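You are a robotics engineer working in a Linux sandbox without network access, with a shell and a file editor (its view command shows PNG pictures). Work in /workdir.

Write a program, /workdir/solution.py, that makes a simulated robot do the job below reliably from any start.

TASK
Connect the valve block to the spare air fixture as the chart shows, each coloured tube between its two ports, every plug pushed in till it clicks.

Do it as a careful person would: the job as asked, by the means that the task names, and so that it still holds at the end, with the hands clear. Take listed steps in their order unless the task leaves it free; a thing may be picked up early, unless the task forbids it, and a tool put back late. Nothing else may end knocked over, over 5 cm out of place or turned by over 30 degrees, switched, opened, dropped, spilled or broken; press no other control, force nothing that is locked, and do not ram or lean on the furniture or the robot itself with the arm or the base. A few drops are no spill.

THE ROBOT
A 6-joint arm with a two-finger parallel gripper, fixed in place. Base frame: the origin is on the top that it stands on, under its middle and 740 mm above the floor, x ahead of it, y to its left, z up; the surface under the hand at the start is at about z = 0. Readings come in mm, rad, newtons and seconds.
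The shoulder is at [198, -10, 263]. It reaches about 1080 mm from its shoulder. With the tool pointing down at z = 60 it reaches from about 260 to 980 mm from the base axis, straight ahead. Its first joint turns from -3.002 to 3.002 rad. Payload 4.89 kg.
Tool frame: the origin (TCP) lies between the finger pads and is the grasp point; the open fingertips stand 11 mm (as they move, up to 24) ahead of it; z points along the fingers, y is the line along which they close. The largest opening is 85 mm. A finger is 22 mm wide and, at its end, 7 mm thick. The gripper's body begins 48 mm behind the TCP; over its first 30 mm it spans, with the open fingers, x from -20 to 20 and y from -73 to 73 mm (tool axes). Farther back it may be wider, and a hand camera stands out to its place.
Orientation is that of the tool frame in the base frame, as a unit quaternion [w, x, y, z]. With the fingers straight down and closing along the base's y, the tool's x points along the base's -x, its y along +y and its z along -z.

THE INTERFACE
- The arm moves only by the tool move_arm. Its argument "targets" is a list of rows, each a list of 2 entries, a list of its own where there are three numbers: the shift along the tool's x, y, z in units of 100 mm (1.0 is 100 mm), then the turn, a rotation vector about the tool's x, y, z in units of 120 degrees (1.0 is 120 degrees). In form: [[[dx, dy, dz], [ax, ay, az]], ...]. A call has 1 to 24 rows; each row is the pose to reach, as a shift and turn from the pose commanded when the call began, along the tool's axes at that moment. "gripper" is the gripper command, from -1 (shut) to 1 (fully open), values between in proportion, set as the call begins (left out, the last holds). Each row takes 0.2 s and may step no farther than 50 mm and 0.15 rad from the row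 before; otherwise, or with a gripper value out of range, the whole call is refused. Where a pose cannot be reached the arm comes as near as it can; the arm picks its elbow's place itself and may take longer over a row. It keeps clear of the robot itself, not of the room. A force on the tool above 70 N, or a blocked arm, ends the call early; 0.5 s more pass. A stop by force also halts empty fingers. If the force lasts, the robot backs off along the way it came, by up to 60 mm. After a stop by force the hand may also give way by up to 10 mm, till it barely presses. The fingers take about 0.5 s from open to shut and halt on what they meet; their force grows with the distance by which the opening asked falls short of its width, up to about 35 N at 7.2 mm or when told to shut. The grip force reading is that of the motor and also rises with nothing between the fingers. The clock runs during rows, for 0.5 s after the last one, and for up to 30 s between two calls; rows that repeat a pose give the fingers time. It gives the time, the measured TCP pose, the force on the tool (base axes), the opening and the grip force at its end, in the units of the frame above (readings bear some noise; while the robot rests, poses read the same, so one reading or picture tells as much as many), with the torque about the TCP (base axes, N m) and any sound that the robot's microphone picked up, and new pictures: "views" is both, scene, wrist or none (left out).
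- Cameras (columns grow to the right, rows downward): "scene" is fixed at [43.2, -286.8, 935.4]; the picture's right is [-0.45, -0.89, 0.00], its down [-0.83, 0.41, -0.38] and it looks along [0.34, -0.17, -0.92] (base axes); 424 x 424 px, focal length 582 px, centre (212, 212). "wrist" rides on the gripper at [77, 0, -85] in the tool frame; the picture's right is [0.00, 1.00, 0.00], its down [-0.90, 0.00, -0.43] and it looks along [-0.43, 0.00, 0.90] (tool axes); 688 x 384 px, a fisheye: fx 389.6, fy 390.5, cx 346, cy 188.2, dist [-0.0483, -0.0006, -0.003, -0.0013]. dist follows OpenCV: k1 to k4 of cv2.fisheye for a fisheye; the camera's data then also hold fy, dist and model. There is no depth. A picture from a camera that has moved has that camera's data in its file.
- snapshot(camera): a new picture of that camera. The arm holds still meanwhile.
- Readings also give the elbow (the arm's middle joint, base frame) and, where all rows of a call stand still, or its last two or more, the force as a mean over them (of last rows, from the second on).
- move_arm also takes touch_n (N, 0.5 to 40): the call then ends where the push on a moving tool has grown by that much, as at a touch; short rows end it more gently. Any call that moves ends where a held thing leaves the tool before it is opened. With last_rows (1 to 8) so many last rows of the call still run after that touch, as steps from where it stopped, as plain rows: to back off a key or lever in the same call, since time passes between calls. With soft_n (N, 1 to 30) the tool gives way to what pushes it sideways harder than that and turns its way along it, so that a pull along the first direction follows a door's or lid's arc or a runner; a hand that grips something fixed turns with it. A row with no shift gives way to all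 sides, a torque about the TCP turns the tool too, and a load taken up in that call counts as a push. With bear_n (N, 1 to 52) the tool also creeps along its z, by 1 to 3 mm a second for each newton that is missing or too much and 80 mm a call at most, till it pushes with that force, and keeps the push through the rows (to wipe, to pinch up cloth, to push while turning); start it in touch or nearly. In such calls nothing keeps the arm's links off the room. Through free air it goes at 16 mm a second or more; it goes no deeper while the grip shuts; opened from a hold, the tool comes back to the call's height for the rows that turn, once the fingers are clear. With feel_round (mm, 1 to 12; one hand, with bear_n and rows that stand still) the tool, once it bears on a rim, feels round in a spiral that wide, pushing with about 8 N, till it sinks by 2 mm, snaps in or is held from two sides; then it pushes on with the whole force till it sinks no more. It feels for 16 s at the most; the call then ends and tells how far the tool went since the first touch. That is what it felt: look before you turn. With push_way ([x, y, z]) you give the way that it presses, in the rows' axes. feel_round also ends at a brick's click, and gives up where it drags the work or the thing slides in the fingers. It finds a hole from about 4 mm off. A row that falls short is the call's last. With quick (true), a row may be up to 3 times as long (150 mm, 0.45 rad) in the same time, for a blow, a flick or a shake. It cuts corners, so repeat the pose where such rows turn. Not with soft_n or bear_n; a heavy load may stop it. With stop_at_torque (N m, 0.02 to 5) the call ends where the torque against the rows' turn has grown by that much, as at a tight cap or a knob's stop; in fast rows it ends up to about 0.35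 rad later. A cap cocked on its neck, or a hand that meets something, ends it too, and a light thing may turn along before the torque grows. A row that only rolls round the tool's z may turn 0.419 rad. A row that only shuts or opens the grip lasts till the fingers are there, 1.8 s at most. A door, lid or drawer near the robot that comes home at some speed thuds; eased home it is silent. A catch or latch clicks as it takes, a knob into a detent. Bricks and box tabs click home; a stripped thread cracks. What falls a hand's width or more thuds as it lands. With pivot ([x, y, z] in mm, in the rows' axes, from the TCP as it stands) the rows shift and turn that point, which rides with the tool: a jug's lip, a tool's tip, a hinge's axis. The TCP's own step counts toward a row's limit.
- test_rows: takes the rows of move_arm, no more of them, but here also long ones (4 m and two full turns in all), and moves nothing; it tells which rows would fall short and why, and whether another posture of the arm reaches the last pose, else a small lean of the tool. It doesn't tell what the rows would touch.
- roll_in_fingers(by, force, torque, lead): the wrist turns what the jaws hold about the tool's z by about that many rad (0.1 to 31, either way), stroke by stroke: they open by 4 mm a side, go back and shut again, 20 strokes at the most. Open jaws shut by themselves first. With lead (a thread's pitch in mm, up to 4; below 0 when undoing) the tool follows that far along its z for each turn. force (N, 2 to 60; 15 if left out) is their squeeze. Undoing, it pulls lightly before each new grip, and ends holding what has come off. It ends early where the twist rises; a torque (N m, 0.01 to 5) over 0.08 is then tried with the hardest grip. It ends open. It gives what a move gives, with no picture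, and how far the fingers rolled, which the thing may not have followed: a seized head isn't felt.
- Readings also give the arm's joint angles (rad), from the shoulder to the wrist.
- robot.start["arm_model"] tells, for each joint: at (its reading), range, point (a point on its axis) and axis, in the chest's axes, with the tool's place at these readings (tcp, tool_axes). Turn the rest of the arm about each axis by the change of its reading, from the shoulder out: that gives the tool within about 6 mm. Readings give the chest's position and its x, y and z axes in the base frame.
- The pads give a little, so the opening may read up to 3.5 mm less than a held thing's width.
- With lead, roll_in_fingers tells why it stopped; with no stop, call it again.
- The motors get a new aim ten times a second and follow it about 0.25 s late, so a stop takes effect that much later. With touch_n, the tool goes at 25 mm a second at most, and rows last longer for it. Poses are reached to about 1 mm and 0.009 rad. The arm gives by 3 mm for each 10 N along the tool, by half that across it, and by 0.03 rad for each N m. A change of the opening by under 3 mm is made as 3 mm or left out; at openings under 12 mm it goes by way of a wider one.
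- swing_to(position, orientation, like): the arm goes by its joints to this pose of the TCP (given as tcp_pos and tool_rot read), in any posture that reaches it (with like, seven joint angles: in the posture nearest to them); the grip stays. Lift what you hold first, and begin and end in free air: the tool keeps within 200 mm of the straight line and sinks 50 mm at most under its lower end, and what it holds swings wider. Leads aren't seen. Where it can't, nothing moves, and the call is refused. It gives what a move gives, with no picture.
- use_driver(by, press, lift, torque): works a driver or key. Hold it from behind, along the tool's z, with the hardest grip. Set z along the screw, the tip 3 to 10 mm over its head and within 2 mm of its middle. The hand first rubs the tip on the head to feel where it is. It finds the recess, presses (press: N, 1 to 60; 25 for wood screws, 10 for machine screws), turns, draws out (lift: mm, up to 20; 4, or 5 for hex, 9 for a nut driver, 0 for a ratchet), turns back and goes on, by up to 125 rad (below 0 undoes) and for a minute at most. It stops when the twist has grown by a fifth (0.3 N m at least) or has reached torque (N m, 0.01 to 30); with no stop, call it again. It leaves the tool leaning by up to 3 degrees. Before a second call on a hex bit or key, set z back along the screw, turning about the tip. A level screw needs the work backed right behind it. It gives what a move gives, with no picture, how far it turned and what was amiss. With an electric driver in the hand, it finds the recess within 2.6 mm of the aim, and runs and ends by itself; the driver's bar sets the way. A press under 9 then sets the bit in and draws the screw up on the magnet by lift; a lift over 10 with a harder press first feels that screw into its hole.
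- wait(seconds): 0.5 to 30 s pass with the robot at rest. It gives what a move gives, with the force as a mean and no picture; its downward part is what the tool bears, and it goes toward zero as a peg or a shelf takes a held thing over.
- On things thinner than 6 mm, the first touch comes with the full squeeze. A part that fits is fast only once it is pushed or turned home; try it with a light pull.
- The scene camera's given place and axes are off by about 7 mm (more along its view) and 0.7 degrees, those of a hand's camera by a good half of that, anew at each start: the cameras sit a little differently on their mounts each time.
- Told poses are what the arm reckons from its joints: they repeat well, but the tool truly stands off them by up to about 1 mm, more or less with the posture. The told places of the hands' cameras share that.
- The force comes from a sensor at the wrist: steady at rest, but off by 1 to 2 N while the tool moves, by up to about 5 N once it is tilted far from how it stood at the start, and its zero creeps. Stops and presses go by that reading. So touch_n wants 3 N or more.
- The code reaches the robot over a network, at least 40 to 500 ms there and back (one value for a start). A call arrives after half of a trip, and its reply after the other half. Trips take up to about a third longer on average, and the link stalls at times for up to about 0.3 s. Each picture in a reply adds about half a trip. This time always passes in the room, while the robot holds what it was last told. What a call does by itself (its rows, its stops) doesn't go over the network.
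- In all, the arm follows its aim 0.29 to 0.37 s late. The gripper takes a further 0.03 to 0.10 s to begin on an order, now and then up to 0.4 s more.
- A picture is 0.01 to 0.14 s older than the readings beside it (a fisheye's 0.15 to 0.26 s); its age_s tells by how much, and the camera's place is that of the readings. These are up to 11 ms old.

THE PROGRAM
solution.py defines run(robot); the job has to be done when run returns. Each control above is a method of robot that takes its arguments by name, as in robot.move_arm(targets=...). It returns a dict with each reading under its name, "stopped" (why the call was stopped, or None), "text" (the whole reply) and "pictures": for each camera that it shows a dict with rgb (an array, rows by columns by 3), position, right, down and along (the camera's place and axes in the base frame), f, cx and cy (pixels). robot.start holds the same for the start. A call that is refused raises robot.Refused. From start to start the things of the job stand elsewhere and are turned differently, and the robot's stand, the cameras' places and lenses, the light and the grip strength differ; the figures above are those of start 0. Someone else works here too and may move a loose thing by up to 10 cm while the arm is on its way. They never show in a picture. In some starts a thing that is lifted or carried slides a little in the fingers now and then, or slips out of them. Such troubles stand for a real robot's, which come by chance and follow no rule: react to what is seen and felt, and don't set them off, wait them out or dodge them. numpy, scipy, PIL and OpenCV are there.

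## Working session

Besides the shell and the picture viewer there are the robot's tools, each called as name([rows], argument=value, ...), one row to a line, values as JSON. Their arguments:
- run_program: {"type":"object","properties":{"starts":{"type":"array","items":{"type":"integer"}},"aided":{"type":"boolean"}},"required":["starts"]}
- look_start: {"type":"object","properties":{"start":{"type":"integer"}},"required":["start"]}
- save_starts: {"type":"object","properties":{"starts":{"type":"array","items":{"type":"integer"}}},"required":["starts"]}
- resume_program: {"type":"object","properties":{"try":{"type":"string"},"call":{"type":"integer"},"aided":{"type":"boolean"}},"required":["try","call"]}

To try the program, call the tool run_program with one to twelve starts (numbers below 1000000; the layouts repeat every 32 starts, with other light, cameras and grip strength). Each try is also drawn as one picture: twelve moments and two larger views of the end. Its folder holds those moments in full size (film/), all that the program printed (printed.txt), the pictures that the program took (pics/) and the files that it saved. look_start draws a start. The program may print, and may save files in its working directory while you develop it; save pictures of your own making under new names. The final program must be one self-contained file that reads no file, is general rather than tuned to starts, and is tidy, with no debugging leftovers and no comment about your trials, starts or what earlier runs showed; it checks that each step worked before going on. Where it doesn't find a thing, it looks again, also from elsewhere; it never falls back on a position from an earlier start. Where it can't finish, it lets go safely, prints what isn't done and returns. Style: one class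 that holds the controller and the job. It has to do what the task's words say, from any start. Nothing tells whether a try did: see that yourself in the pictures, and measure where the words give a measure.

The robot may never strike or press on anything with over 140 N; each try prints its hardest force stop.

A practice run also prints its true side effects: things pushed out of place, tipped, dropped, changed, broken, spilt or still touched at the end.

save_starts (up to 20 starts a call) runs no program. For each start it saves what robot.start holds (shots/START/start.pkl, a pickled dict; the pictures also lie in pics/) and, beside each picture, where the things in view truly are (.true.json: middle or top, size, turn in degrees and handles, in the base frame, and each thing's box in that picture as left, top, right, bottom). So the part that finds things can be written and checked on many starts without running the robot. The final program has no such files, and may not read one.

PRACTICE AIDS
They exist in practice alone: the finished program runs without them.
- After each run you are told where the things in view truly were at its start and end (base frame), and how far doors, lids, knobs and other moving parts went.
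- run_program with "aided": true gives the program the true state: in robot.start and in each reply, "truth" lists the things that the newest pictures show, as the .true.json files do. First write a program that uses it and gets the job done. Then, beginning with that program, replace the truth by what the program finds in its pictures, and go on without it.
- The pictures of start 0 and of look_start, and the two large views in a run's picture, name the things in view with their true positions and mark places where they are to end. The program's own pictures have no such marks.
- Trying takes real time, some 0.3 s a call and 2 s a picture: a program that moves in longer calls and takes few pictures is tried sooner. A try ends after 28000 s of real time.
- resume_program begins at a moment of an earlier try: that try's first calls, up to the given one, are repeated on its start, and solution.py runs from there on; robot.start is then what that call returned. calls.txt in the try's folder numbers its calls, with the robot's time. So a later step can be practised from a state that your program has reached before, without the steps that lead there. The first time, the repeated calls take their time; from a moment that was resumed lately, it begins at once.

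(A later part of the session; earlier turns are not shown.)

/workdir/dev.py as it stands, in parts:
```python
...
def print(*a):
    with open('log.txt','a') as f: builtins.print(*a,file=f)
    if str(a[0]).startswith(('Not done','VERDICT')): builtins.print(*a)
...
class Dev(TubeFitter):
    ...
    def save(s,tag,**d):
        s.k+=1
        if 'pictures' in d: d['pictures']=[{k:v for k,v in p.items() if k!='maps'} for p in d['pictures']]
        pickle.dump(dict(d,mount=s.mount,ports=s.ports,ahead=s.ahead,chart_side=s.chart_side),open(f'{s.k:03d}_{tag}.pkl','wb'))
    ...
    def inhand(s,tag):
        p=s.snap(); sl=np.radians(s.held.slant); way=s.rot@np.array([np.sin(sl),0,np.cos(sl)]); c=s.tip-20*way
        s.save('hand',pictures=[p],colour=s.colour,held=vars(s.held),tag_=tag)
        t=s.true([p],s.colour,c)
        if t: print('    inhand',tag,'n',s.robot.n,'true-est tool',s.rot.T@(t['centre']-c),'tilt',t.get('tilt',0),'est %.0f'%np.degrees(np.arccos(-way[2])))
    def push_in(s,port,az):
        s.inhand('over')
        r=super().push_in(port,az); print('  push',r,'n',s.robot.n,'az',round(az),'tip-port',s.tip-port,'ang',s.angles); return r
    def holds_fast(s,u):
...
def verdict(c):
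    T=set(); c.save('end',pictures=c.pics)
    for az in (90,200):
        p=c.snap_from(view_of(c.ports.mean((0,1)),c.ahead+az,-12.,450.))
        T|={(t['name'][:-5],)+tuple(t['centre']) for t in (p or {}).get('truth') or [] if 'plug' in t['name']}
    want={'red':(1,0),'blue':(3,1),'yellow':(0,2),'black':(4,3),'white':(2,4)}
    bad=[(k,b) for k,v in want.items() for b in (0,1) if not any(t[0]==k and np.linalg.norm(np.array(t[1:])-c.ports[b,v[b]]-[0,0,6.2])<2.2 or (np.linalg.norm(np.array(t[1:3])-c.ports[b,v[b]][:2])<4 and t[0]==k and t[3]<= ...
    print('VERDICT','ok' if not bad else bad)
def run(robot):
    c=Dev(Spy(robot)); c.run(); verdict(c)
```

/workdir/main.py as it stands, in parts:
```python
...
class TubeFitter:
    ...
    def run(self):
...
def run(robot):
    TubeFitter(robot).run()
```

View /workdir/runs/059_start4032/film.png

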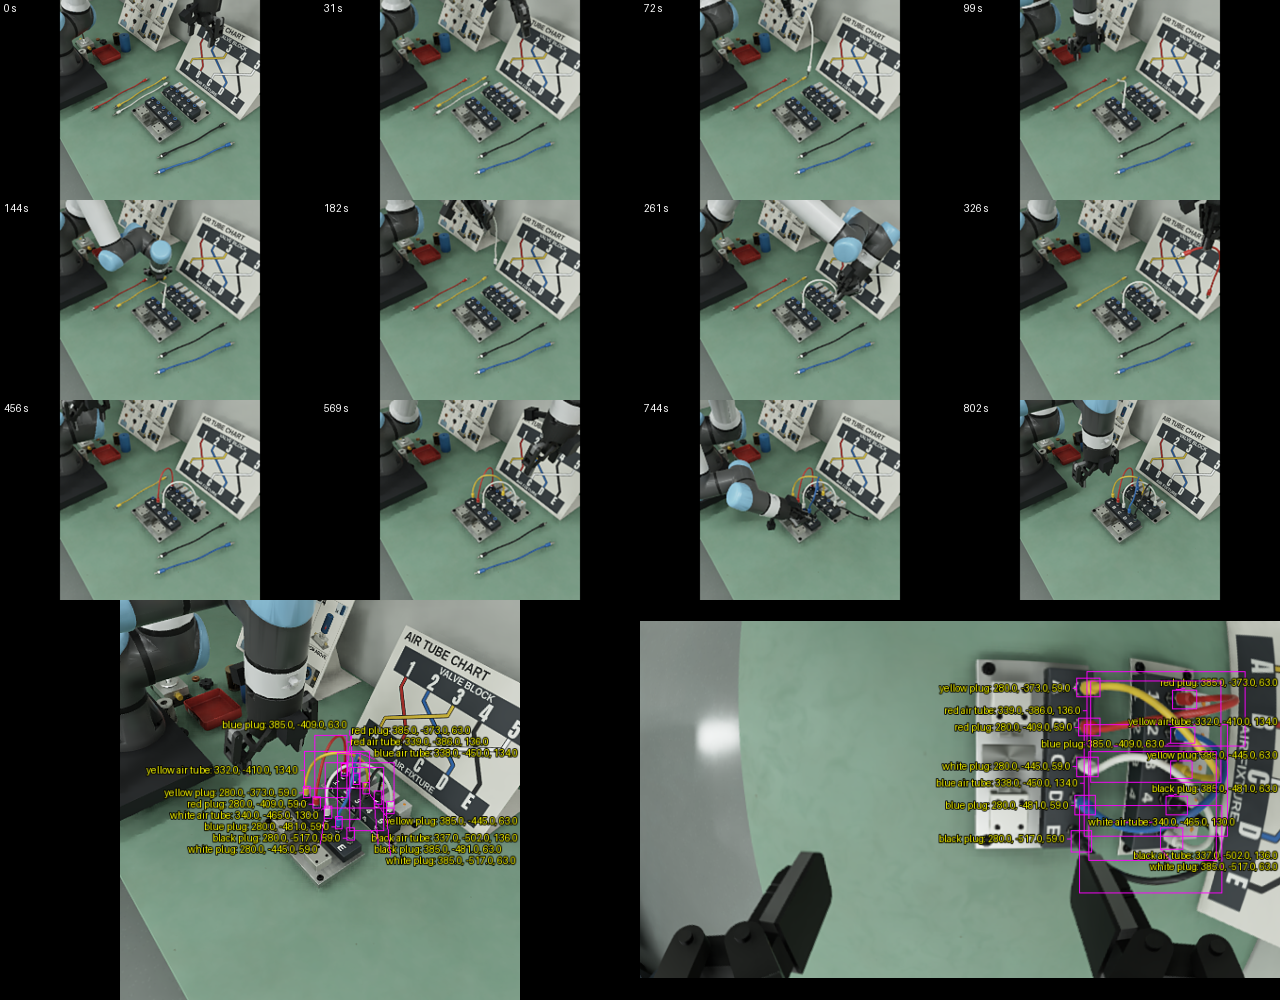

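run_program(starts=[5122,5123,5124,5125,5126,5127,5128,5129,5130,5131,5132,5133])

```text
start 5122: the program ran to its end; ended at 838 s after 383 calls; force stops 0; side effects: none; picture: runs/060_start5122/film.png
truly, at the start (base frame, mm): red air tube middle [259.0, -293.0, 4.0]; red plug middle [400.0, -321.0, 6.0], turned -100.0 degrees; red plug middle [117.0, -267.0, 6.0], turned -101.0 degrees; blue air tube middle [231.0, -756.0, 4.0]; blue plug middle [372.0, -788.0, 6.0], turned -104.0 degrees; blue plug middle [92.0, -721.0, 6.0], turned -104.0 degrees; yellow air tube middle [292.0, -386.0, 4.0]; yellow plug middle [434.0, -361.0, 6.0], turned -79.0 degrees; yellow plug middle [151.0, -416.0, 6.0], turned -79.0 degrees; black air tube middle [307.0, -700.0, 4.0]; black plug middle [450.0, -683.0, 6.0], turned -84.0 degrees; black plug middle [163.0, -714.0, 6.0], turned -84.0 degrees; white air tube middle [413.0, -244.0, 4.0]; white plug middle [556.0, -240.0, 6.0], turned -82.0 degrees; white plug middle [271.0, -223.0, 6.0], turned -106.0 degrees
truly, at the end (base frame, mm): red air tube middle [344.0, -527.0, 91.0]; red plug middle [280.0, -509.0, 59.0], turned 109.0 degrees; red plug middle [385.0, -473.0, 63.0], turned 76.0 degrees; blue air tube middle [339.0, -549.0, 134.0]; blue plug middle [280.0, -581.0, 59.0], turned 72.0 degrees; blue plug middle [385.0, -509.0, 64.0], turned 78.0 degrees; yellow air tube middle [336.0, -503.0, 134.0]; yellow plug middle [385.0, -545.0, 63.0], turned -133.0 degrees; yellow plug middle [280.0, -473.0, 59.0], turned -75.0 degrees; black air tube middle [338.0, -607.0, 135.0]; black plug middle [385.0, -581.0, 63.0], turned -46.0 degrees; black plug middle [280.0, -617.0, 59.0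], turned -105.0 degrees; white air tube middle [338.0, -568.0, 132.0]; white plug middle [385.0, -617.0, 63.0], turned -135.0 degrees; white plug middle [280.0, -545.0, 59.0], turned -41.0 degrees

start 5123: the program ran to its end; ended at 590 s after 337 calls; force stops 0; side effects: none; picture: runs/060_start5123/film.png
truly, at the start (base frame, mm): red air tube middle [288.0, -272.0, 4.0]; red plug middle [425.0, -315.0, 6.0], turned -106.0 degrees; red plug middle [149.0, -234.0, 6.0], turned -106.0 degrees; blue air tube middle [299.0, -706.0, 4.0]; blue plug middle [441.0, -683.0, 6.0], turned -82.0 degrees; blue plug middle [156.0, -724.0, 6.0], turned -82.0 degrees; yellow air tube middle [301.0, -359.0, 4.0]; yellow plug middle [441.0, -397.0, 6.0], turned -104.0 degrees; yellow plug middle [161.0, -326.0, 6.0], turned -104.0 degrees; black air tube middle [371.0, -766.0, 4.0]; black plug middle [512.0, -796.0, 6.0], turned -103.0 degrees; black plug middle [231.0, -732.0, 6.0], turned -103.0 degrees; white air tube middle [357.0, -231.0, 4.0]; white plug middle [501.0, -229.0, 6.0], turned -88.0 degrees; white plug middle [213.0, -238.0, 6.0], turned -88.0 degrees
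truly, at the end (base frame, mm): red air tube middle [339.0, -499.0, 134.0]; red plug middle [280.0, -509.0, 59.0], turned 108.0 degrees; red plug middle [385.0, -473.0, 63.0], turned 74.0 degrees; blue air tube middle [339.0, -550.0, 134.0]; blue plug middle [385.0, -509.0, 63.0], turned -57.0 degrees; blue plug middle [280.0, -581.0, 59.0], turned -108.0 degrees; yellow air tube middle [335.0, -507.0, 135.0]; yellow plug middle [385.0, -545.0, 63.0], turned -133.0 degrees; yellow plug middle [280.0, -473.0, 59.0], turned -76.0 degrees; black air tube middle [337.0, -602.0, 136.0]; black plug middle [280.0, -617.0, 59.0], turned 73.0 degrees; black plug middle [385.0, -581.0, 63.0], turned 106.0 degrees; white air tube middle [339.0, -570.0, 131.0]; white plug middle [280.0, -545.0, 59.0], turned 138.0 degrees; white plug middle [385.0, -617.0, 63.0], turned 59.0 degrees

start 5124: the program ran to its end; ended at 816 s after 406 calls; force stops 0; side effects: none; picture: runs/060_start5124/film.png
truly, at the start (base frame, mm): red air tube middle [211.0, -305.0, 5.0]; red plug middle [342.0, -357.0, 12.0], turned -122.0 degrees; red plug middle [69.0, -296.0, 6.0], turned -85.0 degrees; blue air tube middle [233.0, -771.0, 7.0]; blue plug middle [354.0, -850.0, 6.0], turned -126.0 degrees; blue plug middle [107.0, -701.0, 6.0], turned -114.0 degrees; yellow air tube middle [341.0, -362.0, 4.0]; yellow plug middle [485.0, -365.0, 6.0], turned -92.0 degrees; yellow plug middle [198.0, -356.0, 6.0], turned -101.0 degrees; black air tube middle [297.0, -792.0, 4.0]; black plug middle [441.0, -788.0, 6.0], turned -93.0 degrees; black plug middle [153.0, -791.0, 6.0], turned -92.0 degrees; white air tube middle [404.0, -303.0, 4.0]; white plug middle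 [542.0, -262.0, 6.0], turned -79.0 degrees; white plug middle [270.0, -354.0, 6.0], turned -74.0 degrees; tube chart middle [624.0, -545.0, 133.0], turned -90.0 degrees
truly, at the end (base frame, mm): red air tube middle [341.0, -497.0, 134.0]; red plug middle [280.0, -509.0, 59.0], turned 110.0 degrees; red plug middle [385.0, -473.0, 63.0], turned 88.0 degrees; blue air tube middle [339.0, -549.0, 134.0]; blue plug middle [280.0, -581.0, 59.0], turned 69.0 degrees; blue plug middle [385.0, -509.0, 63.0], turned 89.0 degrees; yellow air tube middle [335.0, -509.0, 134.0]; yellow plug middle [280.0, -473.0, 59.0], turned 103.0 degrees; yellow plug middle [385.0, -545.0, 63.0], turned 42.0 degrees; black air tube middle [338.0, -600.0, 136.0]; black plug middle [280.0, -617.0, 59.0], turned 75.0 degrees; black plug middle [385.0, -581.0, 63.0], turned 91.0 degrees; white air tube middle [340.0, -570.0, 132.0]; white plug middle [280.0, -545.0, 59.0], turned 138.0 degrees; white plug middle [385.0, -617.0, 64.0], turned 46.0 degrees

start 5125: the program ran to its end; ended at 1147 s after 503 calls; force stops 0; side effects: none; picture: runs/060_start5125/film.png
truly, at the start (base frame, mm): red air tube middle [323.0, -340.0, 4.0]; red plug middle [467.0, -331.0, 6.0], turned -86.0 degrees; red plug middle [180.0, -353.0, 6.0], turned -86.0 degrees; blue air tube middle [268.0, -698.0, 4.0]; blue plug middle [412.0, -710.0, 6.0], turned -96.0 degrees; blue plug middle [125.0, -682.0, 6.0], turned -96.0 degrees; yellow air tube middle [345.0, -385.0, 4.0]; yellow plug middle [489.0, -379.0, 6.0], turned -87.0 degrees; yellow plug middle [201.0, -395.0, 6.0], turned -87.0 degrees; black air tube middle [308.0, -764.0, 4.0]; black plug middle [451.0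, -785.0, 6.0], turned -99.0 degrees; black plug middle [166.0, -739.0, 6.0], turned -99.0 degrees; white air tube middle [303.0, -252.0, 4.0]; white plug middle [441.0, -294.0, 6.0], turned -106.0 degrees; white plug middle [164.0, -214.0, 6.0], turned -106.0 degrees; tube chart middle [626.0, -531.0, 133.0], turned -90.0 degrees
truly, at the end (base frame, mm): red air tube middle [342.0, -500.0, 134.0]; red plug middle [280.0, -509.0, 59.0], turned 112.0 degrees; red plug middle [385.0, -473.0, 63.0], turned 103.0 degrees; blue air tube middle [340.0, -552.0, 133.0]; blue plug middle [280.0, -581.0, 59.0], turned 71.0 degrees; blue plug middle [385.0, -509.0, 63.0], turned 93.0 degrees; yellow air tube middle [334.0, -510.0, 134.0]; yellow plug middle [280.0, -473.0, 59.0], turned 104.0 degrees; yellow plug middle [385.0, -545.0, 63.0], turned 42.0 degrees; black air tube middle [338.0, -601.0, 136.0]; black plug middle [280.0, -617.0, 59.0], turned 74.0 degrees; black plug middle [385.0, -581.0, 63.0], turned 88.0 degrees; white air tube middle [341.0, -567.0, 130.0]; white plug middle [280.0, -545.0, 59.0], turned 138.0 degrees; white plug middle [385.0, -617.0, 63.0], turned 45.0 degrees

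start 5126: the program ran to its end; ended at 635 s after 359 calls; force stops 0; side effects: none; picture: runs/060_start5126/film.png
truly, at the start (base frame, mm): red air tube middle [245.0, -289.0, 4.0]; red plug middle [385.0, -256.0, 6.0], turned -76.0 degrees; red plug middle [106.0, -326.0, 6.0], turned -76.0 degrees; blue air tube middle [249.0, -715.0, 4.0]; blue plug middle [390.0, -688.0, 6.0], turned -80.0 degrees; blue plug middle [106.0, -739.0, 6.0], turned -80.0 degrees; yellow air tube middle [330.0, -313.0, 4.0]; yellow plug middle [474.0, -311.0, 6.0], turned -89.0 degrees; yellow plug middle [186.0, -318.0, 6.0], turned -89.0 degrees; black air tube middle [300.0, -774.0, 4.0]; black plug middle [444.0, -765.0, 6.0], turned -87.0 degrees; black plug middle [156.0, -779.0, 6.0], turned -87.0 degrees; white air tube middle [340.0, -199.0, 4.0]; white plug middle [476.0, -153.0, 6.0], turned -70.0 degrees; white plug middle [205.0, -250.0, 6.0], turned -70.0 degrees
truly, at the end (base frame, mm): red air tube middle [338.0, -450.0, 134.0]; red plug middle [280.0, -459.0, 59.0], turned 111.0 degrees; red plug middle [385.0, -423.0, 63.0], turned 63.0 degrees; blue air tube middle [339.0, -502.0, 134.0]; blue plug middle [385.0, -459.0, 63.0], turned -62.0 degrees; blue plug middle [280.0, -531.0, 59.0], turned -109.0 degrees; yellow air tube middle [336.0, -458.0, 135.0]; yellow plug middle [385.0, -495.0, 63.0], turned -125.0 degrees; yellow plug middle [280.0, -423.0, 59.0], turned -77.0 degrees; black air tube middle [337.0, -551.0, 136.0]; black plug middle [280.0, -567.0, 59.0], turned 74.0 degrees; black plug middle [385.0, -531.0, 63.0], turned 84.0 degrees; white air tube middle [339.0, -520.0, 132.0]; white plug middle [280.0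, -495.0, 59.0], turned 136.0 degrees; white plug middle [385.0, -567.0, 63.0], turned 45.0 degrees

start 5127: the program ran to its end; ended at 1008 s after 488 calls; force stops 0; side effects: none; picture: runs/060_start5127/film.png
truly, at the start (base frame, mm): red air tube middle [263.0, -272.0, 6.0]; red plug middle [384.0, -348.0, 7.0], turned -133.0 degrees; red plug middle [129.0, -224.0, 6.0], turned -107.0 degrees; blue air tube middle [236.0, -685.0, 4.0]; blue plug middle [380.0, -689.0, 6.0], turned -94.0 degrees; blue plug middle [92.0, -676.0, 6.0], turned -93.0 degrees; yellow air tube middle [343.0, -306.0, 4.0]; yellow plug middle [486.0, -286.0, 6.0], turned -83.0 degrees; yellow plug middle [201.0, -333.0, 6.0], turned -81.0 degrees; black air tube middle [405.0, -759.0, 4.0]; black plug middle [545.0, -738.0, 6.0], turned -96.0 degrees; black plug middle [279.0, -823.0, 6.0], turned -52.0 degrees; white air tube middle [358.0, -204.0, 4.0]; white plug middle [501.0, -189.0, 6.0], turned -83.0 degrees; white plug middle [215.0, -222.0, 6.0], turned -83.0 degrees
truly, at the end (base frame, mm): red air tube middle [342.0, -455.0, 132.0]; red plug middle [280.0, -459.0, 59.0], turned 79.0 degrees; red plug middle [385.0, -423.0, 64.0], turned 134.0 degrees; blue air tube middle [340.0, -497.0, 134.0]; blue plug middle [280.0, -531.0, 59.0], turned 70.0 degrees; blue plug middle [385.0, -459.0, 63.0], turned 93.0 degrees; yellow air tube middle [336.0, -460.0, 134.0]; yellow plug middle [385.0, -495.0, 63.0], turned -133.0 degrees; yellow plug middle [280.0, -423.0, 59.0], turned -75.0 degrees; black air tube middle [338.0, -553.0, 136.0]; black plug middle [280.0, -567.0, 59.0], turned 74.0 degrees; black plug middle [385.0, -531.0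, 64.0], turned 134.0 degrees; white air tube middle [340.0, -521.0, 132.0]; white plug middle [385.0, -567.0, 63.0], turned -107.0 degrees; white plug middle [280.0, -495.0, 59.0], turned -69.0 degrees

start 5128: the program ran to its end; ended at 617 s after 336 calls; force stops 0; side effects: none; picture: runs/060_start5128/film.png
truly, at the start (base frame, mm): red air tube middle [232.0, -289.0, 4.0]; red plug middle [376.0, -295.0, 6.0], turned -92.0 degrees; red plug middle [88.0, -287.0, 6.0], turned -92.0 degrees; blue air tube middle [263.0, -769.0, 7.0]; blue plug middle [404.0, -800.0, 6.0], turned -100.0 degrees; blue plug middle [124.0, -732.0, 6.0], turned -102.0 degrees; yellow air tube middle [259.0, -337.0, 4.0]; yellow plug middle [402.0, -352.0, 6.0], turned -95.0 degrees; yellow plug middle [115.0, -326.0, 6.0], turned -95.0 degrees; black air tube middle [309.0, -764.0, 4.0]; black plug middle [449.0, -730.0, 6.0], turned -78.0 degrees; black plug middle [168.0, -792.0, 6.0], turned -82.0 degrees; white air tube middle [309.0, -399.0, 4.0]; white plug middle [453.0, -402.0, 6.0], turned -90.0 degrees; white plug middle [165.0, -400.0, 6.0], turned -90.0 degrees; filter bowl middle [415.0, -25.0, 47.0], turned -90.0 degrees
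truly, at the end (base frame, mm): red air tube middle [339.0, -502.0, 133.0]; red plug middle [280.0, -509.0, 59.0], turned 110.0 degrees; red plug middle [385.0, -473.0, 63.0], turned 64.0 degrees; blue air tube middle [339.0, -551.0, 133.0]; blue plug middle [280.0, -581.0, 59.0], turned 72.0 degrees; blue plug middle [385.0, -509.0, 63.0], turned 118.0 degrees; yellow air tube middle [336.0, -508.0, 135.0]; yellow plug middle [385.0, -545.0, 63.0], turned -133.0 degrees; yellow plug middle [280.0, -473.0, 59.0], turned -76.0 degrees; black air tube middle [338.0, -602.0, 136.0]; black plug middle [280.0, -617.0, 59.0], turned 75.0 degrees; black plug middle [385.0, -581.0, 63.0], turned 91.0 degrees; white air tube middle [340.0, -568.0, 132.0]; white plug middle [385.0, -617.0, 63.0], turned -135.0 degrees; white plug middle [280.0, -545.0, 59.0], turned -41.0 degrees

start 5129: the program ran to its end; ended at 718 s after 414 calls; force stops 0; side effects: none; picture: runs/060_start5129/film.png
truly, at the start (base frame, mm): red air tube middle [273.0, -318.0, 4.0]; red plug middle [414.0, -342.0, 6.0], turned -99.0 degrees; red plug middle [130.0, -297.0, 6.0], turned -99.0 degrees; blue air tube middle [224.0, -698.0, 4.0]; blue plug middle [368.0, -692.0, 6.0], turned -88.0 degrees; blue plug middle [80.0, -700.0, 6.0], turned -88.0 degrees; yellow air tube middle [230.0, -379.0, 4.0]; yellow plug middle [374.0, -378.0, 6.0], turned -89.0 degrees; yellow plug middle [86.0, -383.0, 6.0], turned -89.0 degrees; black air tube middle [411.0, -771.0, 4.0]; black plug middle [550.0, -809.0, 6.0], turned -106.0 degrees; black plug middle [273.0, -730.0, 6.0], turned -106.0 degrees; white air tube middle [198.0, -213.0, 4.0]; white plug middle [335.0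, -168.0, 6.0], turned -71.0 degrees; white plug middle [63.0, -262.0, 6.0], turned -71.0 degrees; tube chart middle [615.0, -540.0, 133.0], turned -91.0 degrees
truly, at the end (base frame, mm): red air tube middle [339.0, -486.0, 135.0]; red plug middle [385.0, -473.0, 63.0], turned -102.0 degrees; red plug middle [280.0, -509.0, 59.0], turned -70.0 degrees; blue air tube middle [338.0, -551.0, 134.0]; blue plug middle [385.0, -509.0, 63.0], turned -54.0 degrees; blue plug middle [280.0, -581.0, 59.0], turned -108.0 degrees; yellow air tube middle [334.0, -505.0, 134.0]; yellow plug middle [280.0, -473.0, 59.0], turned 104.0 degrees; yellow plug middle [385.0, -545.0, 63.0], turned 31.0 degrees; black air tube middle [338.0, -606.0, 135.0]; black plug middle [385.0, -581.0, 63.0], turned -46.0 degrees; black plug middle [280.0, -617.0, 59.0], turned -105.0 degrees; white air tube middle [340.0, -567.0, 131.0]; white plug middle [385.0, -617.0, 63.0], turned -134.0 degrees; white plug middle [280.0, -545.0, 59.0], turned -41.0 degrees

start 5130: the program ran to its end; ended at 699 s after 352 calls; force stops 0; side effects: none; picture: runs/060_start5130/film.png
truly, at the start (base frame, mm): red air tube middle [297.0, -319.0, 4.0]; red plug middle [440.0, -336.0, 6.0], turned -96.0 degrees; red plug middle [154.0, -307.0, 6.0], turned -96.0 degrees; blue air tube middle [220.0, -691.0, 4.0]; blue plug middle [364.0, -699.0, 6.0], turned -94.0 degrees; blue plug middle [77.0, -680.0, 6.0], turned -94.0 degrees; yellow air tube middle [207.0, -432.0, 4.0]; yellow plug middle [343.0, -386.0, 6.0], turned -70.0 degrees; yellow plug middle [76.0, -491.0, 6.0], turned -64.0 degrees; black air tube middle [318.0, -757.0, 4.0]; black plug middle [459.0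, -786.0, 6.0], turned -102.0 degrees; black plug middle [178.0, -725.0, 6.0], turned -102.0 degrees; white air tube middle [201.0, -326.0, 4.0]; white plug middle [344.0, -343.0, 6.0], turned -96.0 degrees; white plug middle [57.0, -313.0, 6.0], turned -96.0 degrees; filter bowl middle [415.0, -25.0, 47.0], turned -90.0 degrees
truly, at the end (base frame, mm): red air tube middle [337.0, -487.0, 136.0]; red plug middle [385.0, -473.0, 63.0], turned -89.0 degrees; red plug middle [280.0, -509.0, 59.0], turned -70.0 degrees; blue air tube middle [337.0, -551.0, 134.0]; blue plug middle [385.0, -509.0, 63.0], turned -69.0 degrees; blue plug middle [280.0, -581.0, 59.0], turned -135.0 degrees; yellow air tube middle [332.0, -507.0, 134.0]; yellow plug middle [280.0, -473.0, 59.0], turned 105.0 degrees; yellow plug middle [385.0, -545.0, 63.0], turned 32.0 degrees; black air tube middle [336.0, -602.0, 136.0]; black plug middle [280.0, -617.0, 59.0], turned 75.0 degrees; black plug middle [385.0, -581.0, 64.0], turned 91.0 degrees; white air tube middle [338.0, -569.0, 132.0]; white plug middle [385.0, -617.0, 63.0], turned -110.0 degrees; white plug middle [280.0, -545.0, 59.0], turned -40.0 degrees

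start 5131: the program ran to its end; ended at 720 s after 343 calls; force stops 0; side effects: none; picture: runs/060_start5131/film.png
truly, at the start (base frame, mm): red air tube middle [233.0, -292.0, 4.0]; red plug middle [377.0, -292.0, 6.0], turned -89.0 degrees; red plug middle [89.0, -297.0, 6.0], turned -89.0 degrees; blue air tube middle [226.0, -737.0, 4.0]; blue plug middle [363.0, -693.0, 6.0], turned -73.0 degrees; blue plug middle [88.0, -778.0, 6.0], turned -73.0 degrees; yellow air tube middle [337.0, -357.0, 4.0]; yellow plug middle [481.0, -355.0, 6.0], turned -88.0 degrees; yellow plug middle [193.0, -364.0, 6.0], turned -88.0 degrees; black air tube middle [369.0, -817.0, 4.0]; black plug middle [511.0, -807.0, 6.0], turned -98.0 degrees; black plug middle [231.0, -855.0, 6.0], turned -68.0 degrees; white air tube middle [257.0, -219.0, 4.0]; white plug middle [397.0, -184.0, 6.0], turned -75.0 degrees; white plug middle [118.0, -258.0, 6.0], turned -75.0 degrees
truly, at the end (base frame, mm): red air tube middle [340.0, -502.0, 133.0]; red plug middle [280.0, -509.0, 59.0], turned 101.0 degrees; red plug middle [385.0, -473.0, 63.0], turned 65.0 degrees; blue air tube middle [340.0, -551.0, 133.0]; blue plug middle [385.0, -509.0, 63.0], turned -61.0 degrees; blue plug middle [280.0, -581.0, 59.0], turned -108.0 degrees; yellow air tube middle [336.0, -508.0, 135.0]; yellow plug middle [385.0, -545.0, 63.0], turned -125.0 degrees; yellow plug middle [280.0, -473.0, 59.0], turned -75.0 degrees; black air tube middle [338.0, -601.0, 136.0]; black plug middle [280.0, -617.0, 59.0], turned 73.0 degrees; black plug middle [385.0, -581.0, 63.0], turned 112.0 degrees; white air tube middle [340.0, -571.0, 131.0]; white plug middle [280.0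, -545.0, 59.0], turned 139.0 degrees; white plug middle [385.0, -617.0, 63.0], turned 104.0 degrees

start 5132: the program ran to its end; ended at 713 s after 333 calls; force stops 0; side effects: none; picture: runs/060_start5132/film.png
truly, at the start (base frame, mm): red air tube middle [269.0, -258.0, 7.0]; red plug middle [399.0, -196.0, 6.0], turned -66.0 degrees; red plug middle [141.0, -322.0, 6.0], turned -68.0 degrees; blue air tube middle [294.0, -761.0, 7.0]; blue plug middle [416.0, -838.0, 6.0], turned -125.0 degrees; blue plug middle [172.0, -685.0, 6.0], turned -120.0 degrees; yellow air tube middle [292.0, -378.0, 4.0]; yellow plug middle [435.0, -396.0, 6.0], turned -96.0 degrees; yellow plug middle [148.0, -365.0, 6.0], turned -96.0 degrees; black air tube middle [363.0, -766.0, 4.0]; black plug middle [507.0, -765.0, 6.0], turned -94.0 degrees; black plug middle [219.0, -765.0, 6.0], turned -93.0 degrees; white air tube middle [333.0, -242.0, 4.0]; white plug middle [475.0, -259.0, 6.0], turned -91.0 degrees; white plug middle [190.0, -231.0, 6.0], turned -91.0 degrees
truly, at the end (base frame, mm): red air tube middle [340.0, -501.0, 133.0]; red plug middle [280.0, -509.0, 59.0], turned 111.0 degrees; red plug middle [385.0, -473.0, 63.0], turned 75.0 degrees; blue air tube middle [339.0, -548.0, 134.0]; blue plug middle [280.0, -581.0, 59.0], turned 71.0 degrees; blue plug middle [385.0, -509.0, 63.0], turned 78.0 degrees; yellow air tube middle [336.0, -508.0, 135.0]; yellow plug middle [385.0, -545.0, 63.0], turned -118.0 degrees; yellow plug middle [280.0, -473.0, 59.0], turned -79.0 degrees; black air tube middle [338.0, -602.0, 136.0]; black plug middle [280.0, -617.0, 59.0], turned 76.0 degrees; black plug middle [385.0, -581.0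, 63.0], turned 108.0 degrees; white air tube middle [340.0, -570.0, 132.0]; white plug middle [385.0, -617.0, 63.0], turned -108.0 degrees; white plug middle [280.0, -545.0, 59.0], turned -44.0 degrees

start 5133: the program ran to its end; ended at 1021 s after 524 calls; force stops 0; side effects: none; picture: runs/060_start5133/film.png
truly, at the start (base frame, mm): red air tube middle [265.0, -340.0, 5.0]; red plug middle [397.0, -283.0, 6.0], turned -65.0 degrees; red plug middle [134.0, -401.0, 6.0], turned -66.0 degrees; blue air tube middle [258.0, -696.0, 4.0]; blue plug middle [397.0, -655.0, 6.0], turned -74.0 degrees; blue plug middle [119.0, -733.0, 6.0], turned -74.0 degrees; yellow air tube middle [311.0, -299.0, 4.0]; yellow plug middle [455.0, -300.0, 6.0], turned -90.0 degrees; yellow plug middle [167.0, -302.0, 6.0], turned -90.0 degrees; black air tube middle [228.0, -769.0, 4.0]; black plug middle [360.0, -712.0, 6.0], turned -67.0 degrees; black plug middle [95.0, -823.0, 6.0], turned -67.0 degrees; white air tube middle [388.0, -232.0, 4.0]; white plug middle [530.0, -253.0, 6.0], turned -98.0 degrees; white plug middle [245.0, -215.0, 6.0], turned -97.0 degrees
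truly, at the end (base frame, mm): red air tube middle [337.0, -443.0, 135.0]; red plug middle [385.0, -423.0, 63.0], turned -46.0 degrees; red plug middle [280.0, -459.0, 59.0], turned -70.0 degrees; blue air tube middle [339.0, -503.0, 133.0]; blue plug middle [385.0, -459.0, 63.0], turned -65.0 degrees; blue plug middle [280.0, -531.0, 59.0], turned -108.0 degrees; yellow air tube middle [335.0, -454.0, 135.0]; yellow plug middle [385.0, -495.0, 63.0], turned -132.0 degrees; yellow plug middle [280.0, -423.0, 59.0], turned -75.0 degrees; black air tube middle [337.0, -553.0, 136.0]; black plug middle [280.0, -567.0, 59.0], turned 75.0 degrees; black plug middle [385.0, -531.0, 63.0], turned 89.0 degrees; white air tube middle [333.0, -513.0, 129.0]; white plug middle [385.0, -567.0, 63.0], turned -73.0 degrees; white plug middle [280.0, -495.0, 59.0], turned 51.0 degrees
```

```bash
cd /workdir && ls runs/060_start5122/film runs/060_start5122/pics | tail -30; python3 - <<'EOF'
from PIL import Image
import glob
fs=sorted(glob.glob('/workdir/runs/060_start5122/pics/*.png'))
print(len(fs))
ims=[Image.open(f) for f in fs[-3:]]
W=Image.new('RGB',(688*2,384*2))
for i,im in enumerate(ims): W.paste(im,(688*(i%2),384*(i//2)))
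f=sorted(glob.glob('/workdir/runs/060_start5122/film/*'))[-1]; W.paste(Image.open(f).convert('RGB').resize((384,384)),(688,384))
W.save('/workdir/tmp/a.png')
EOF
```

```text
337_wrist.json
337_wrist.png
362_wrist.json
362_wrist.png
364_wrist.json
364_wrist.png
366_wrist.json
366_wrist.png
370_wrist.json
370_wrist.png
372_wrist.json
372_wrist.png
374_wrist.json
374_wrist.png
377_wrist.json
377_wrist.png
397_wrist.json
397_wrist.png
399_wrist.json
399_wrist.png
401_wrist.json
401_wrist.png
405_wrist.json
405_wrist.png
430_wrist.json
430_wrist.png
432_wrist.json
432_wrist.png
434_wrist.json
434_wrist.png
74
```

View /workdir/tmp/a.png

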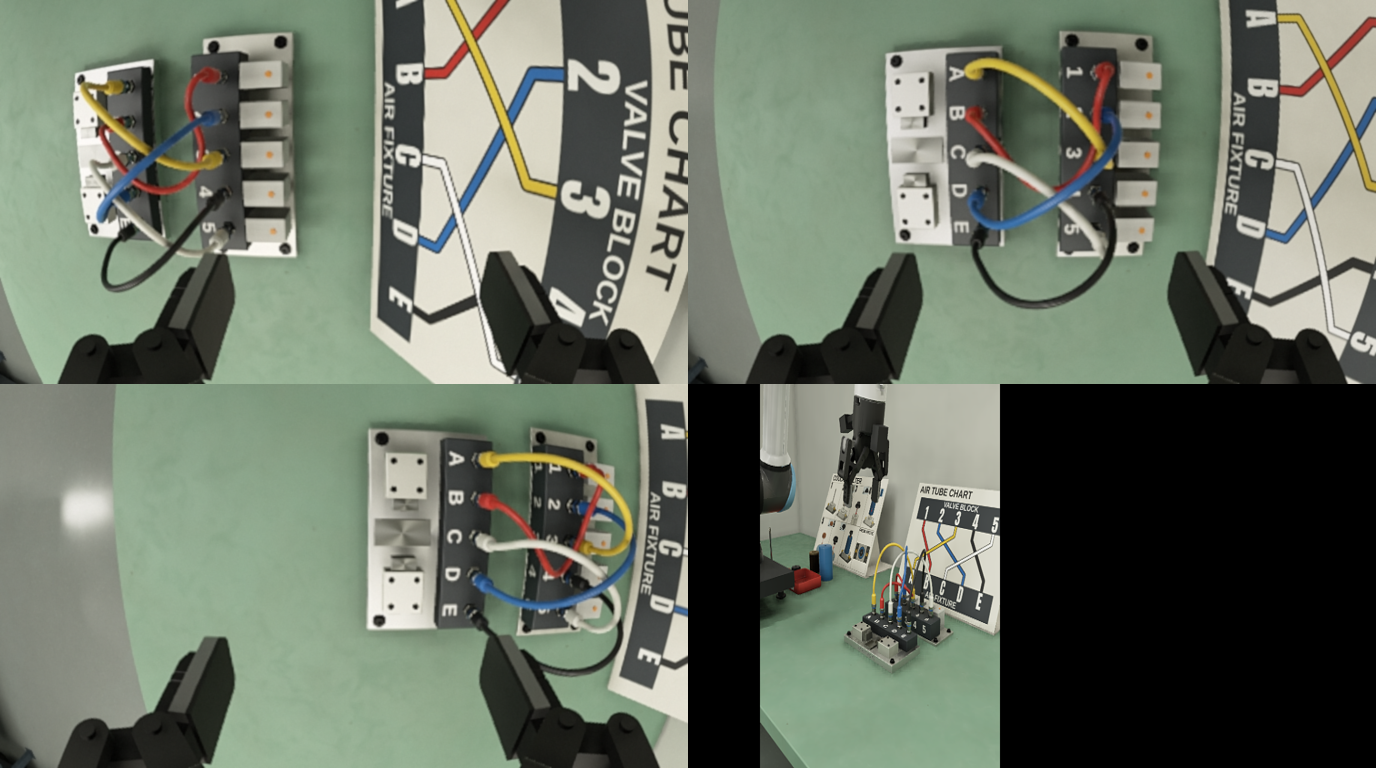

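```bash
cd /workdir && cp main.py tmp/final_v8.py && python3 - <<'EOF'
d=open('dev.py').read()
d=d.replace("        s.inhand('over')\n","").replace("c.run(); verdict(c)","c.run()")
open('dev2.py','w').write(d)
EOF
cat main.py dev2.py > solution.py
```

```text
(no output)
```

run_program(starts=[5122,5124,5125,5127,5129,5133,4030,4032], aided=true)

```text
start 5122: the program ran to its end; ended at 933 s after 398 calls; force stops 0; side effects: none; picture: runs/061_start5122/film.png
truly, at the start (base frame, mm): red air tube middle [259.0, -293.0, 4.0]; red plug middle [400.0, -321.0, 6.0], turned -100.0 degrees; red plug middle [117.0, -267.0, 6.0], turned -101.0 degrees; blue air tube middle [231.0, -756.0, 4.0]; blue plug middle [372.0, -788.0, 6.0], turned -104.0 degrees; blue plug middle [92.0, -721.0, 6.0], turned -104.0 degrees; yellow air tube middle [292.0, -386.0, 4.0]; yellow plug middle [434.0, -361.0, 6.0], turned -79.0 degrees; yellow plug middle [151.0, -416.0, 6.0], turned -79.0 degrees; black air tube middle [307.0, -700.0, 4.0]; black plug middle [450.0, -683.0, 6.0], turned -84.0 degrees; black plug middle [163.0, -714.0, 6.0], turned -84.0 degrees; white air tube middle [413.0, -244.0, 4.0]; white plug middle [556.0, -240.0, 6.0], turned -82.0 degrees; white plug middle [271.0, -223.0, 6.0], turned -106.0 degrees
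truly, at the end (base frame, mm): red air tube middle [340.0, -501.0, 133.0]; red plug middle [280.0, -509.0, 59.0], turned 109.0 degrees; red plug middle [385.0, -473.0, 63.0], turned 62.0 degrees; blue air tube middle [339.0, -549.0, 134.0]; blue plug middle [280.0, -581.0, 59.0], turned 69.0 degrees; blue plug middle [385.0, -509.0, 63.0], turned 89.0 degrees; yellow air tube middle [336.0, -508.0, 134.0]; yellow plug middle [385.0, -545.0, 63.0], turned -135.0 degrees; yellow plug middle [280.0, -473.0, 59.0], turned -77.0 degrees; black air tube middle [338.0, -605.0, 135.0]; black plug middle [385.0, -581.0, 63.0], turned -60.0 degrees; black plug middle [280.0, -617.0, 59.0], turned -104.0 degrees; white air tube middle [338.0, -569.0, 131.0]; white plug middle [280.0, -545.0, 59.0], turned 147.0 degrees; white plug middle [385.0, -617.0, 63.0], turned 45.0 degrees

start 5124: the program ran to its end; ended at 670 s after 340 calls; force stops 0; side effects: none; picture: runs/061_start5124/film.png
truly, at the start (base frame, mm): red air tube middle [211.0, -305.0, 5.0]; red plug middle [342.0, -357.0, 12.0], turned -122.0 degrees; red plug middle [69.0, -296.0, 6.0], turned -85.0 degrees; blue air tube middle [233.0, -771.0, 7.0]; blue plug middle [354.0, -850.0, 6.0], turned -126.0 degrees; blue plug middle [107.0, -701.0, 6.0], turned -114.0 degrees; yellow air tube middle [341.0, -362.0, 4.0]; yellow plug middle [485.0, -365.0, 6.0], turned -92.0 degrees; yellow plug middle [198.0, -356.0, 6.0], turned -101.0 degrees; black air tube middle [297.0, -792.0, 4.0]; black plug middle [441.0, -788.0, 6.0], turned -93.0 degrees; black plug middle [153.0, -791.0, 6.0], turned -92.0 degrees; white air tube middle [404.0, -303.0, 4.0]; white plug middle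 [542.0, -262.0, 6.0], turned -79.0 degrees; white plug middle [270.0, -354.0, 6.0], turned -74.0 degrees; tube chart middle [624.0, -545.0, 133.0], turned -90.0 degrees
truly, at the end (base frame, mm): red air tube middle [339.0, -489.0, 135.0]; red plug middle [385.0, -473.0, 63.0], turned -54.0 degrees; red plug middle [280.0, -509.0, 59.0], turned -69.0 degrees; blue air tube middle [338.0, -549.0, 134.0]; blue plug middle [280.0, -581.0, 59.0], turned 72.0 degrees; blue plug middle [385.0, -509.0, 63.0], turned 90.0 degrees; yellow air tube middle [335.0, -504.0, 134.0]; yellow plug middle [280.0, -473.0, 59.0], turned 104.0 degrees; yellow plug middle [385.0, -545.0, 63.0], turned 32.0 degrees; black air tube middle [337.0, -601.0, 136.0]; black plug middle [280.0, -617.0, 59.0], turned 75.0 degrees; black plug middle [385.0, -581.0, 63.0], turned 89.0 degrees; white air tube middle [339.0, -571.0, 132.0]; white plug middle [280.0, -545.0, 59.0], turned 139.0 degrees; white plug middle [385.0, -617.0, 63.0], turned 44.0 degrees

start 5125: the program ran to its end; ended at 930 s after 414 calls; force stops 0; side effects: none; picture: runs/061_start5125/film.png
truly, at the start (base frame, mm): red air tube middle [323.0, -340.0, 4.0]; red plug middle [467.0, -331.0, 6.0], turned -86.0 degrees; red plug middle [180.0, -353.0, 6.0], turned -86.0 degrees; blue air tube middle [268.0, -698.0, 4.0]; blue plug middle [412.0, -710.0, 6.0], turned -96.0 degrees; blue plug middle [125.0, -682.0, 6.0], turned -96.0 degrees; yellow air tube middle [345.0, -385.0, 4.0]; yellow plug middle [489.0, -379.0, 6.0], turned -87.0 degrees; yellow plug middle [201.0, -395.0, 6.0], turned -87.0 degrees; black air tube middle [308.0, -764.0, 4.0]; black plug middle [451.0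, -785.0, 6.0], turned -99.0 degrees; black plug middle [166.0, -739.0, 6.0], turned -99.0 degrees; white air tube middle [303.0, -252.0, 4.0]; white plug middle [441.0, -294.0, 6.0], turned -106.0 degrees; white plug middle [164.0, -214.0, 6.0], turned -106.0 degrees; tube chart middle [626.0, -531.0, 133.0], turned -90.0 degrees
truly, at the end (base frame, mm): red air tube middle [339.0, -489.0, 135.0]; red plug middle [385.0, -473.0, 63.0], turned -105.0 degrees; red plug middle [280.0, -509.0, 59.0], turned -70.0 degrees; blue air tube middle [338.0, -550.0, 134.0]; blue plug middle [280.0, -581.0, 59.0], turned 66.0 degrees; blue plug middle [385.0, -509.0, 63.0], turned 76.0 degrees; yellow air tube middle [334.0, -503.0, 134.0]; yellow plug middle [385.0, -545.0, 63.0], turned -132.0 degrees; yellow plug middle [280.0, -473.0, 59.0], turned -75.0 degrees; black air tube middle [335.0, -586.0, 133.0]; black plug middle [385.0, -581.0, 63.0], turned -175.0 degrees; black plug middle [280.0, -617.0, 59.0], turned -111.0 degrees; white air tube middle [340.0, -566.0, 130.0]; white plug middle [280.0, -545.0, 59.0], turned 170.0 degrees; white plug middle [385.0, -617.0, 63.0], turned 44.0 degrees

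start 5127: the program ran to its end; ended at 807 s after 378 calls; force stops 0; side effects: none; picture: runs/061_start5127/film.png
truly, at the start (base frame, mm): red air tube middle [263.0, -272.0, 6.0]; red plug middle [384.0, -348.0, 7.0], turned -133.0 degrees; red plug middle [129.0, -224.0, 6.0], turned -107.0 degrees; blue air tube middle [236.0, -685.0, 4.0]; blue plug middle [380.0, -689.0, 6.0], turned -94.0 degrees; blue plug middle [92.0, -676.0, 6.0], turned -93.0 degrees; yellow air tube middle [343.0, -306.0, 4.0]; yellow plug middle [486.0, -286.0, 6.0], turned -83.0 degrees; yellow plug middle [201.0, -333.0, 6.0], turned -81.0 degrees; black air tube middle [405.0, -759.0, 4.0]; black plug middle [545.0, -738.0, 6.0], turned -96.0 degrees; black plug middle [279.0, -823.0, 6.0], turned -52.0 degrees; white air tube middle [358.0, -204.0, 4.0]; white plug middle [501.0, -189.0, 6.0], turned -83.0 degrees; white plug middle [215.0, -222.0, 6.0], turned -83.0 degrees
truly, at the end (base frame, mm): red air tube middle [340.0, -447.0, 134.0]; red plug middle [280.0, -459.0, 59.0], turned 112.0 degrees; red plug middle [385.0, -423.0, 63.0], turned 76.0 degrees; blue air tube middle [339.0, -500.0, 134.0]; blue plug middle [280.0, -531.0, 59.0], turned 44.0 degrees; blue plug middle [385.0, -459.0, 63.0], turned 87.0 degrees; yellow air tube middle [336.0, -457.0, 135.0]; yellow plug middle [385.0, -495.0, 63.0], turned -122.0 degrees; yellow plug middle [280.0, -423.0, 59.0], turned -74.0 degrees; black air tube middle [339.0, -557.0, 135.0]; black plug middle [385.0, -531.0, 63.0], turned -45.0 degrees; black plug middle [280.0, -567.0, 59.0], turned -104.0 degrees; white air tube middle [339.0, -521.0, 132.0]; white plug middle [385.0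, -567.0, 63.0], turned -75.0 degrees; white plug middle [280.0, -495.0, 59.0], turned -41.0 degrees

start 5129: the program ran to its end; ended at 747 s after 394 calls; force stops 0; side effects: none; picture: runs/061_start5129/film.png
truly, at the start (base frame, mm): red air tube middle [273.0, -318.0, 4.0]; red plug middle [414.0, -342.0, 6.0], turned -99.0 degrees; red plug middle [130.0, -297.0, 6.0], turned -99.0 degrees; blue air tube middle [224.0, -698.0, 4.0]; blue plug middle [368.0, -692.0, 6.0], turned -88.0 degrees; blue plug middle [80.0, -700.0, 6.0], turned -88.0 degrees; yellow air tube middle [230.0, -379.0, 4.0]; yellow plug middle [374.0, -378.0, 6.0], turned -89.0 degrees; yellow plug middle [86.0, -383.0, 6.0], turned -89.0 degrees; black air tube middle [411.0, -771.0, 4.0]; black plug middle [550.0, -809.0, 6.0], turned -106.0 degrees; black plug middle [273.0, -730.0, 6.0], turned -106.0 degrees; white air tube middle [198.0, -213.0, 4.0]; white plug middle [335.0, -168.0, 6.0], turned -71.0 degrees; white plug middle [63.0, -262.0, 6.0], turned -71.0 degrees; tube chart middle [615.0, -540.0, 133.0], turned -91.0 degrees
truly, at the end (base frame, mm): red air tube middle [340.0, -497.0, 134.0]; red plug middle [280.0, -509.0, 59.0], turned 109.0 degrees; red plug middle [385.0, -473.0, 63.0], turned 62.0 degrees; blue air tube middle [338.0, -547.0, 134.0]; blue plug middle [280.0, -581.0, 59.0], turned 71.0 degrees; blue plug middle [385.0, -509.0, 63.0], turned 84.0 degrees; yellow air tube middle [335.0, -508.0, 134.0]; yellow plug middle [280.0, -473.0, 59.0], turned 104.0 degrees; yellow plug middle [385.0, -545.0, 63.0], turned 31.0 degrees; black air tube middle [338.0, -607.0, 135.0]; black plug middle [385.0, -581.0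, 63.0], turned -45.0 degrees; black plug middle [280.0, -617.0, 59.0], turned -104.0 degrees; white air tube middle [339.0, -568.0, 132.0]; white plug middle [385.0, -617.0, 63.0], turned -125.0 degrees; white plug middle [280.0, -545.0, 59.0], turned -41.0 degrees

start 5133: the program ran to its end; ended at 697 s after 343 calls; force stops 0; side effects: none; picture: runs/061_start5133/film.png
truly, at the start (base frame, mm): red air tube middle [265.0, -340.0, 5.0]; red plug middle [397.0, -283.0, 6.0], turned -65.0 degrees; red plug middle [134.0, -401.0, 6.0], turned -66.0 degrees; blue air tube middle [258.0, -696.0, 4.0]; blue plug middle [397.0, -655.0, 6.0], turned -74.0 degrees; blue plug middle [119.0, -733.0, 6.0], turned -74.0 degrees; yellow air tube middle [311.0, -299.0, 4.0]; yellow plug middle [455.0, -300.0, 6.0], turned -90.0 degrees; yellow plug middle [167.0, -302.0, 6.0], turned -90.0 degrees; black air tube middle [228.0, -769.0, 4.0]; black plug middle [360.0, -712.0, 6.0], turned -67.0 degrees; black plug middle [95.0, -823.0, 6.0], turned -67.0 degrees; white air tube middle [388.0, -232.0, 4.0]; white plug middle [530.0, -253.0, 6.0], turned -98.0 degrees; white plug middle [245.0, -215.0, 6.0], turned -97.0 degrees
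truly, at the end (base frame, mm): red air tube middle [337.0, -443.0, 135.0]; red plug middle [385.0, -423.0, 63.0], turned -45.0 degrees; red plug middle [280.0, -459.0, 59.0], turned -70.0 degrees; blue air tube middle [338.0, -501.0, 134.0]; blue plug middle [385.0, -459.0, 63.0], turned -58.0 degrees; blue plug middle [280.0, -531.0, 59.0], turned -107.0 degrees; yellow air tube middle [335.0, -455.0, 135.0]; yellow plug middle [385.0, -495.0, 63.0], turned -119.0 degrees; yellow plug middle [280.0, -423.0, 59.0], turned -75.0 degrees; black air tube middle [337.0, -553.0, 136.0]; black plug middle [280.0, -567.0, 59.0], turned 75.0 degrees; black plug middle [385.0, -531.0, 63.0], turned 90.0 degrees; white air tube middle [339.0, -517.0, 131.0]; white plug middle [385.0, -567.0, 63.0], turned -135.0 degrees; white plug middle [280.0, -495.0, 59.0], turned -41.0 degrees

start 4030: the program ran to its end; ended at 761 s after 405 calls; force stops 0; side effects: none; picture: runs/061_start4030/film.png
truly, at the start (base frame, mm): red air tube middle [304.0, -328.0, 4.0]; red plug middle [447.0, -346.0, 6.0], turned -96.0 degrees; red plug middle [161.0, -314.0, 6.0], turned -96.0 degrees; blue air tube middle [261.0, -752.0, 4.0]; blue plug middle [398.0, -797.0, 6.0], turned -109.0 degrees; blue plug middle [125.0, -704.0, 6.0], turned -109.0 degrees; yellow air tube middle [204.0, -397.0, 4.0]; yellow plug middle [345.0, -365.0, 6.0], turned -76.0 degrees; yellow plug middle [65.0, -433.0, 6.0], turned -76.0 degrees; black air tube middle [324.0, -734.0, 5.0]; black plug middle [468.0, -721.0, 6.0], turned -86.0 degrees; black plug middle [181.0, -744.0, 7.0], turned -84.0 degrees; white air tube middle [218.0, -224.0, 4.0]; white plug middle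 [357.0, -187.0, 6.0], turned -75.0 degrees; white plug middle [80.0, -264.0, 6.0], turned -75.0 degrees
truly, at the end (base frame, mm): red air tube middle [341.0, -497.0, 134.0]; red plug middle [280.0, -509.0, 59.0], turned 109.0 degrees; red plug middle [385.0, -473.0, 63.0], turned 63.0 degrees; blue air tube middle [336.0, -542.0, 134.0]; blue plug middle [280.0, -581.0, 59.0], turned 101.0 degrees; blue plug middle [385.0, -509.0, 63.0], turned 76.0 degrees; yellow air tube middle [335.0, -509.0, 134.0]; yellow plug middle [280.0, -473.0, 59.0], turned 101.0 degrees; yellow plug middle [385.0, -545.0, 63.0], turned 31.0 degrees; black air tube middle [338.0, -601.0, 136.0]; black plug middle [280.0, -617.0, 59.0], turned 77.0 degrees; black plug middle [385.0, -581.0, 63.0], turned 90.0 degrees; white air tube middle [338.0, -573.0, 133.0]; white plug middle [280.0, -545.0, 59.0], turned 79.0 degrees; white plug middle [385.0, -617.0, 63.0], turned 108.0 degrees

start 4032: the program ran to its end; ended at 802 s after 414 calls; force stops 0; side effects: none; picture: runs/061_start4032/film.png
truly, at the start (base frame, mm): red air tube middle [209.0, -222.0, 4.0]; red plug middle [352.0, -215.0, 6.0], turned -87.0 degrees; red plug middle [65.0, -232.0, 6.0], turned -87.0 degrees; blue air tube middle [251.0, -675.0, 4.0]; blue plug middle [391.0, -711.0, 6.0], turned -105.0 degrees; blue plug middle [113.0, -635.0, 6.0], turned -105.0 degrees; yellow air tube middle [293.0, -270.0, 4.0]; yellow plug middle [436.0, -262.0, 6.0], turned -86.0 degrees; yellow plug middle [149.0, -283.0, 6.0], turned -86.0 degrees; black air tube middle [299.0, -615.0, 4.0]; black plug middle [441.0, -634.0, 6.0], turned -99.0 degrees; black plug middle [157.0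, -592.0, 6.0], turned -99.0 degrees; white air tube middle [272.0, -305.0, 4.0]; white plug middle [416.0, -299.0, 6.0], turned -87.0 degrees; white plug middle [128.0, -315.0, 6.0], turned -87.0 degrees; tube chart middle [613.0, -453.0, 133.0], turned -91.0 degrees
truly, at the end (base frame, mm): red air tube middle [338.0, -404.0, 133.0]; red plug middle [280.0, -409.0, 59.0], turned 49.0 degrees; red plug middle [385.0, -373.0, 63.0], turned 135.0 degrees; blue air tube middle [339.0, -448.0, 134.0]; blue plug middle [280.0, -481.0, 59.0], turned 72.0 degrees; blue plug middle [385.0, -409.0, 63.0], turned 94.0 degrees; yellow air tube middle [335.0, -410.0, 135.0]; yellow plug middle [385.0, -445.0, 63.0], turned -128.0 degrees; yellow plug middle [280.0, -373.0, 59.0], turned -75.0 degrees; black air tube middle [338.0, -506.0, 135.0]; black plug middle [385.0, -481.0, 63.0], turned -47.0 degrees; black plug middle [280.0, -517.0, 59.0], turned -104.0 degrees; white air tube middle [339.0, -469.0, 132.0]; white plug middle [385.0, -517.0, 63.0], turned -133.0 degrees; white plug middle [280.0, -445.0, 59.0], turned -41.0 degrees
```

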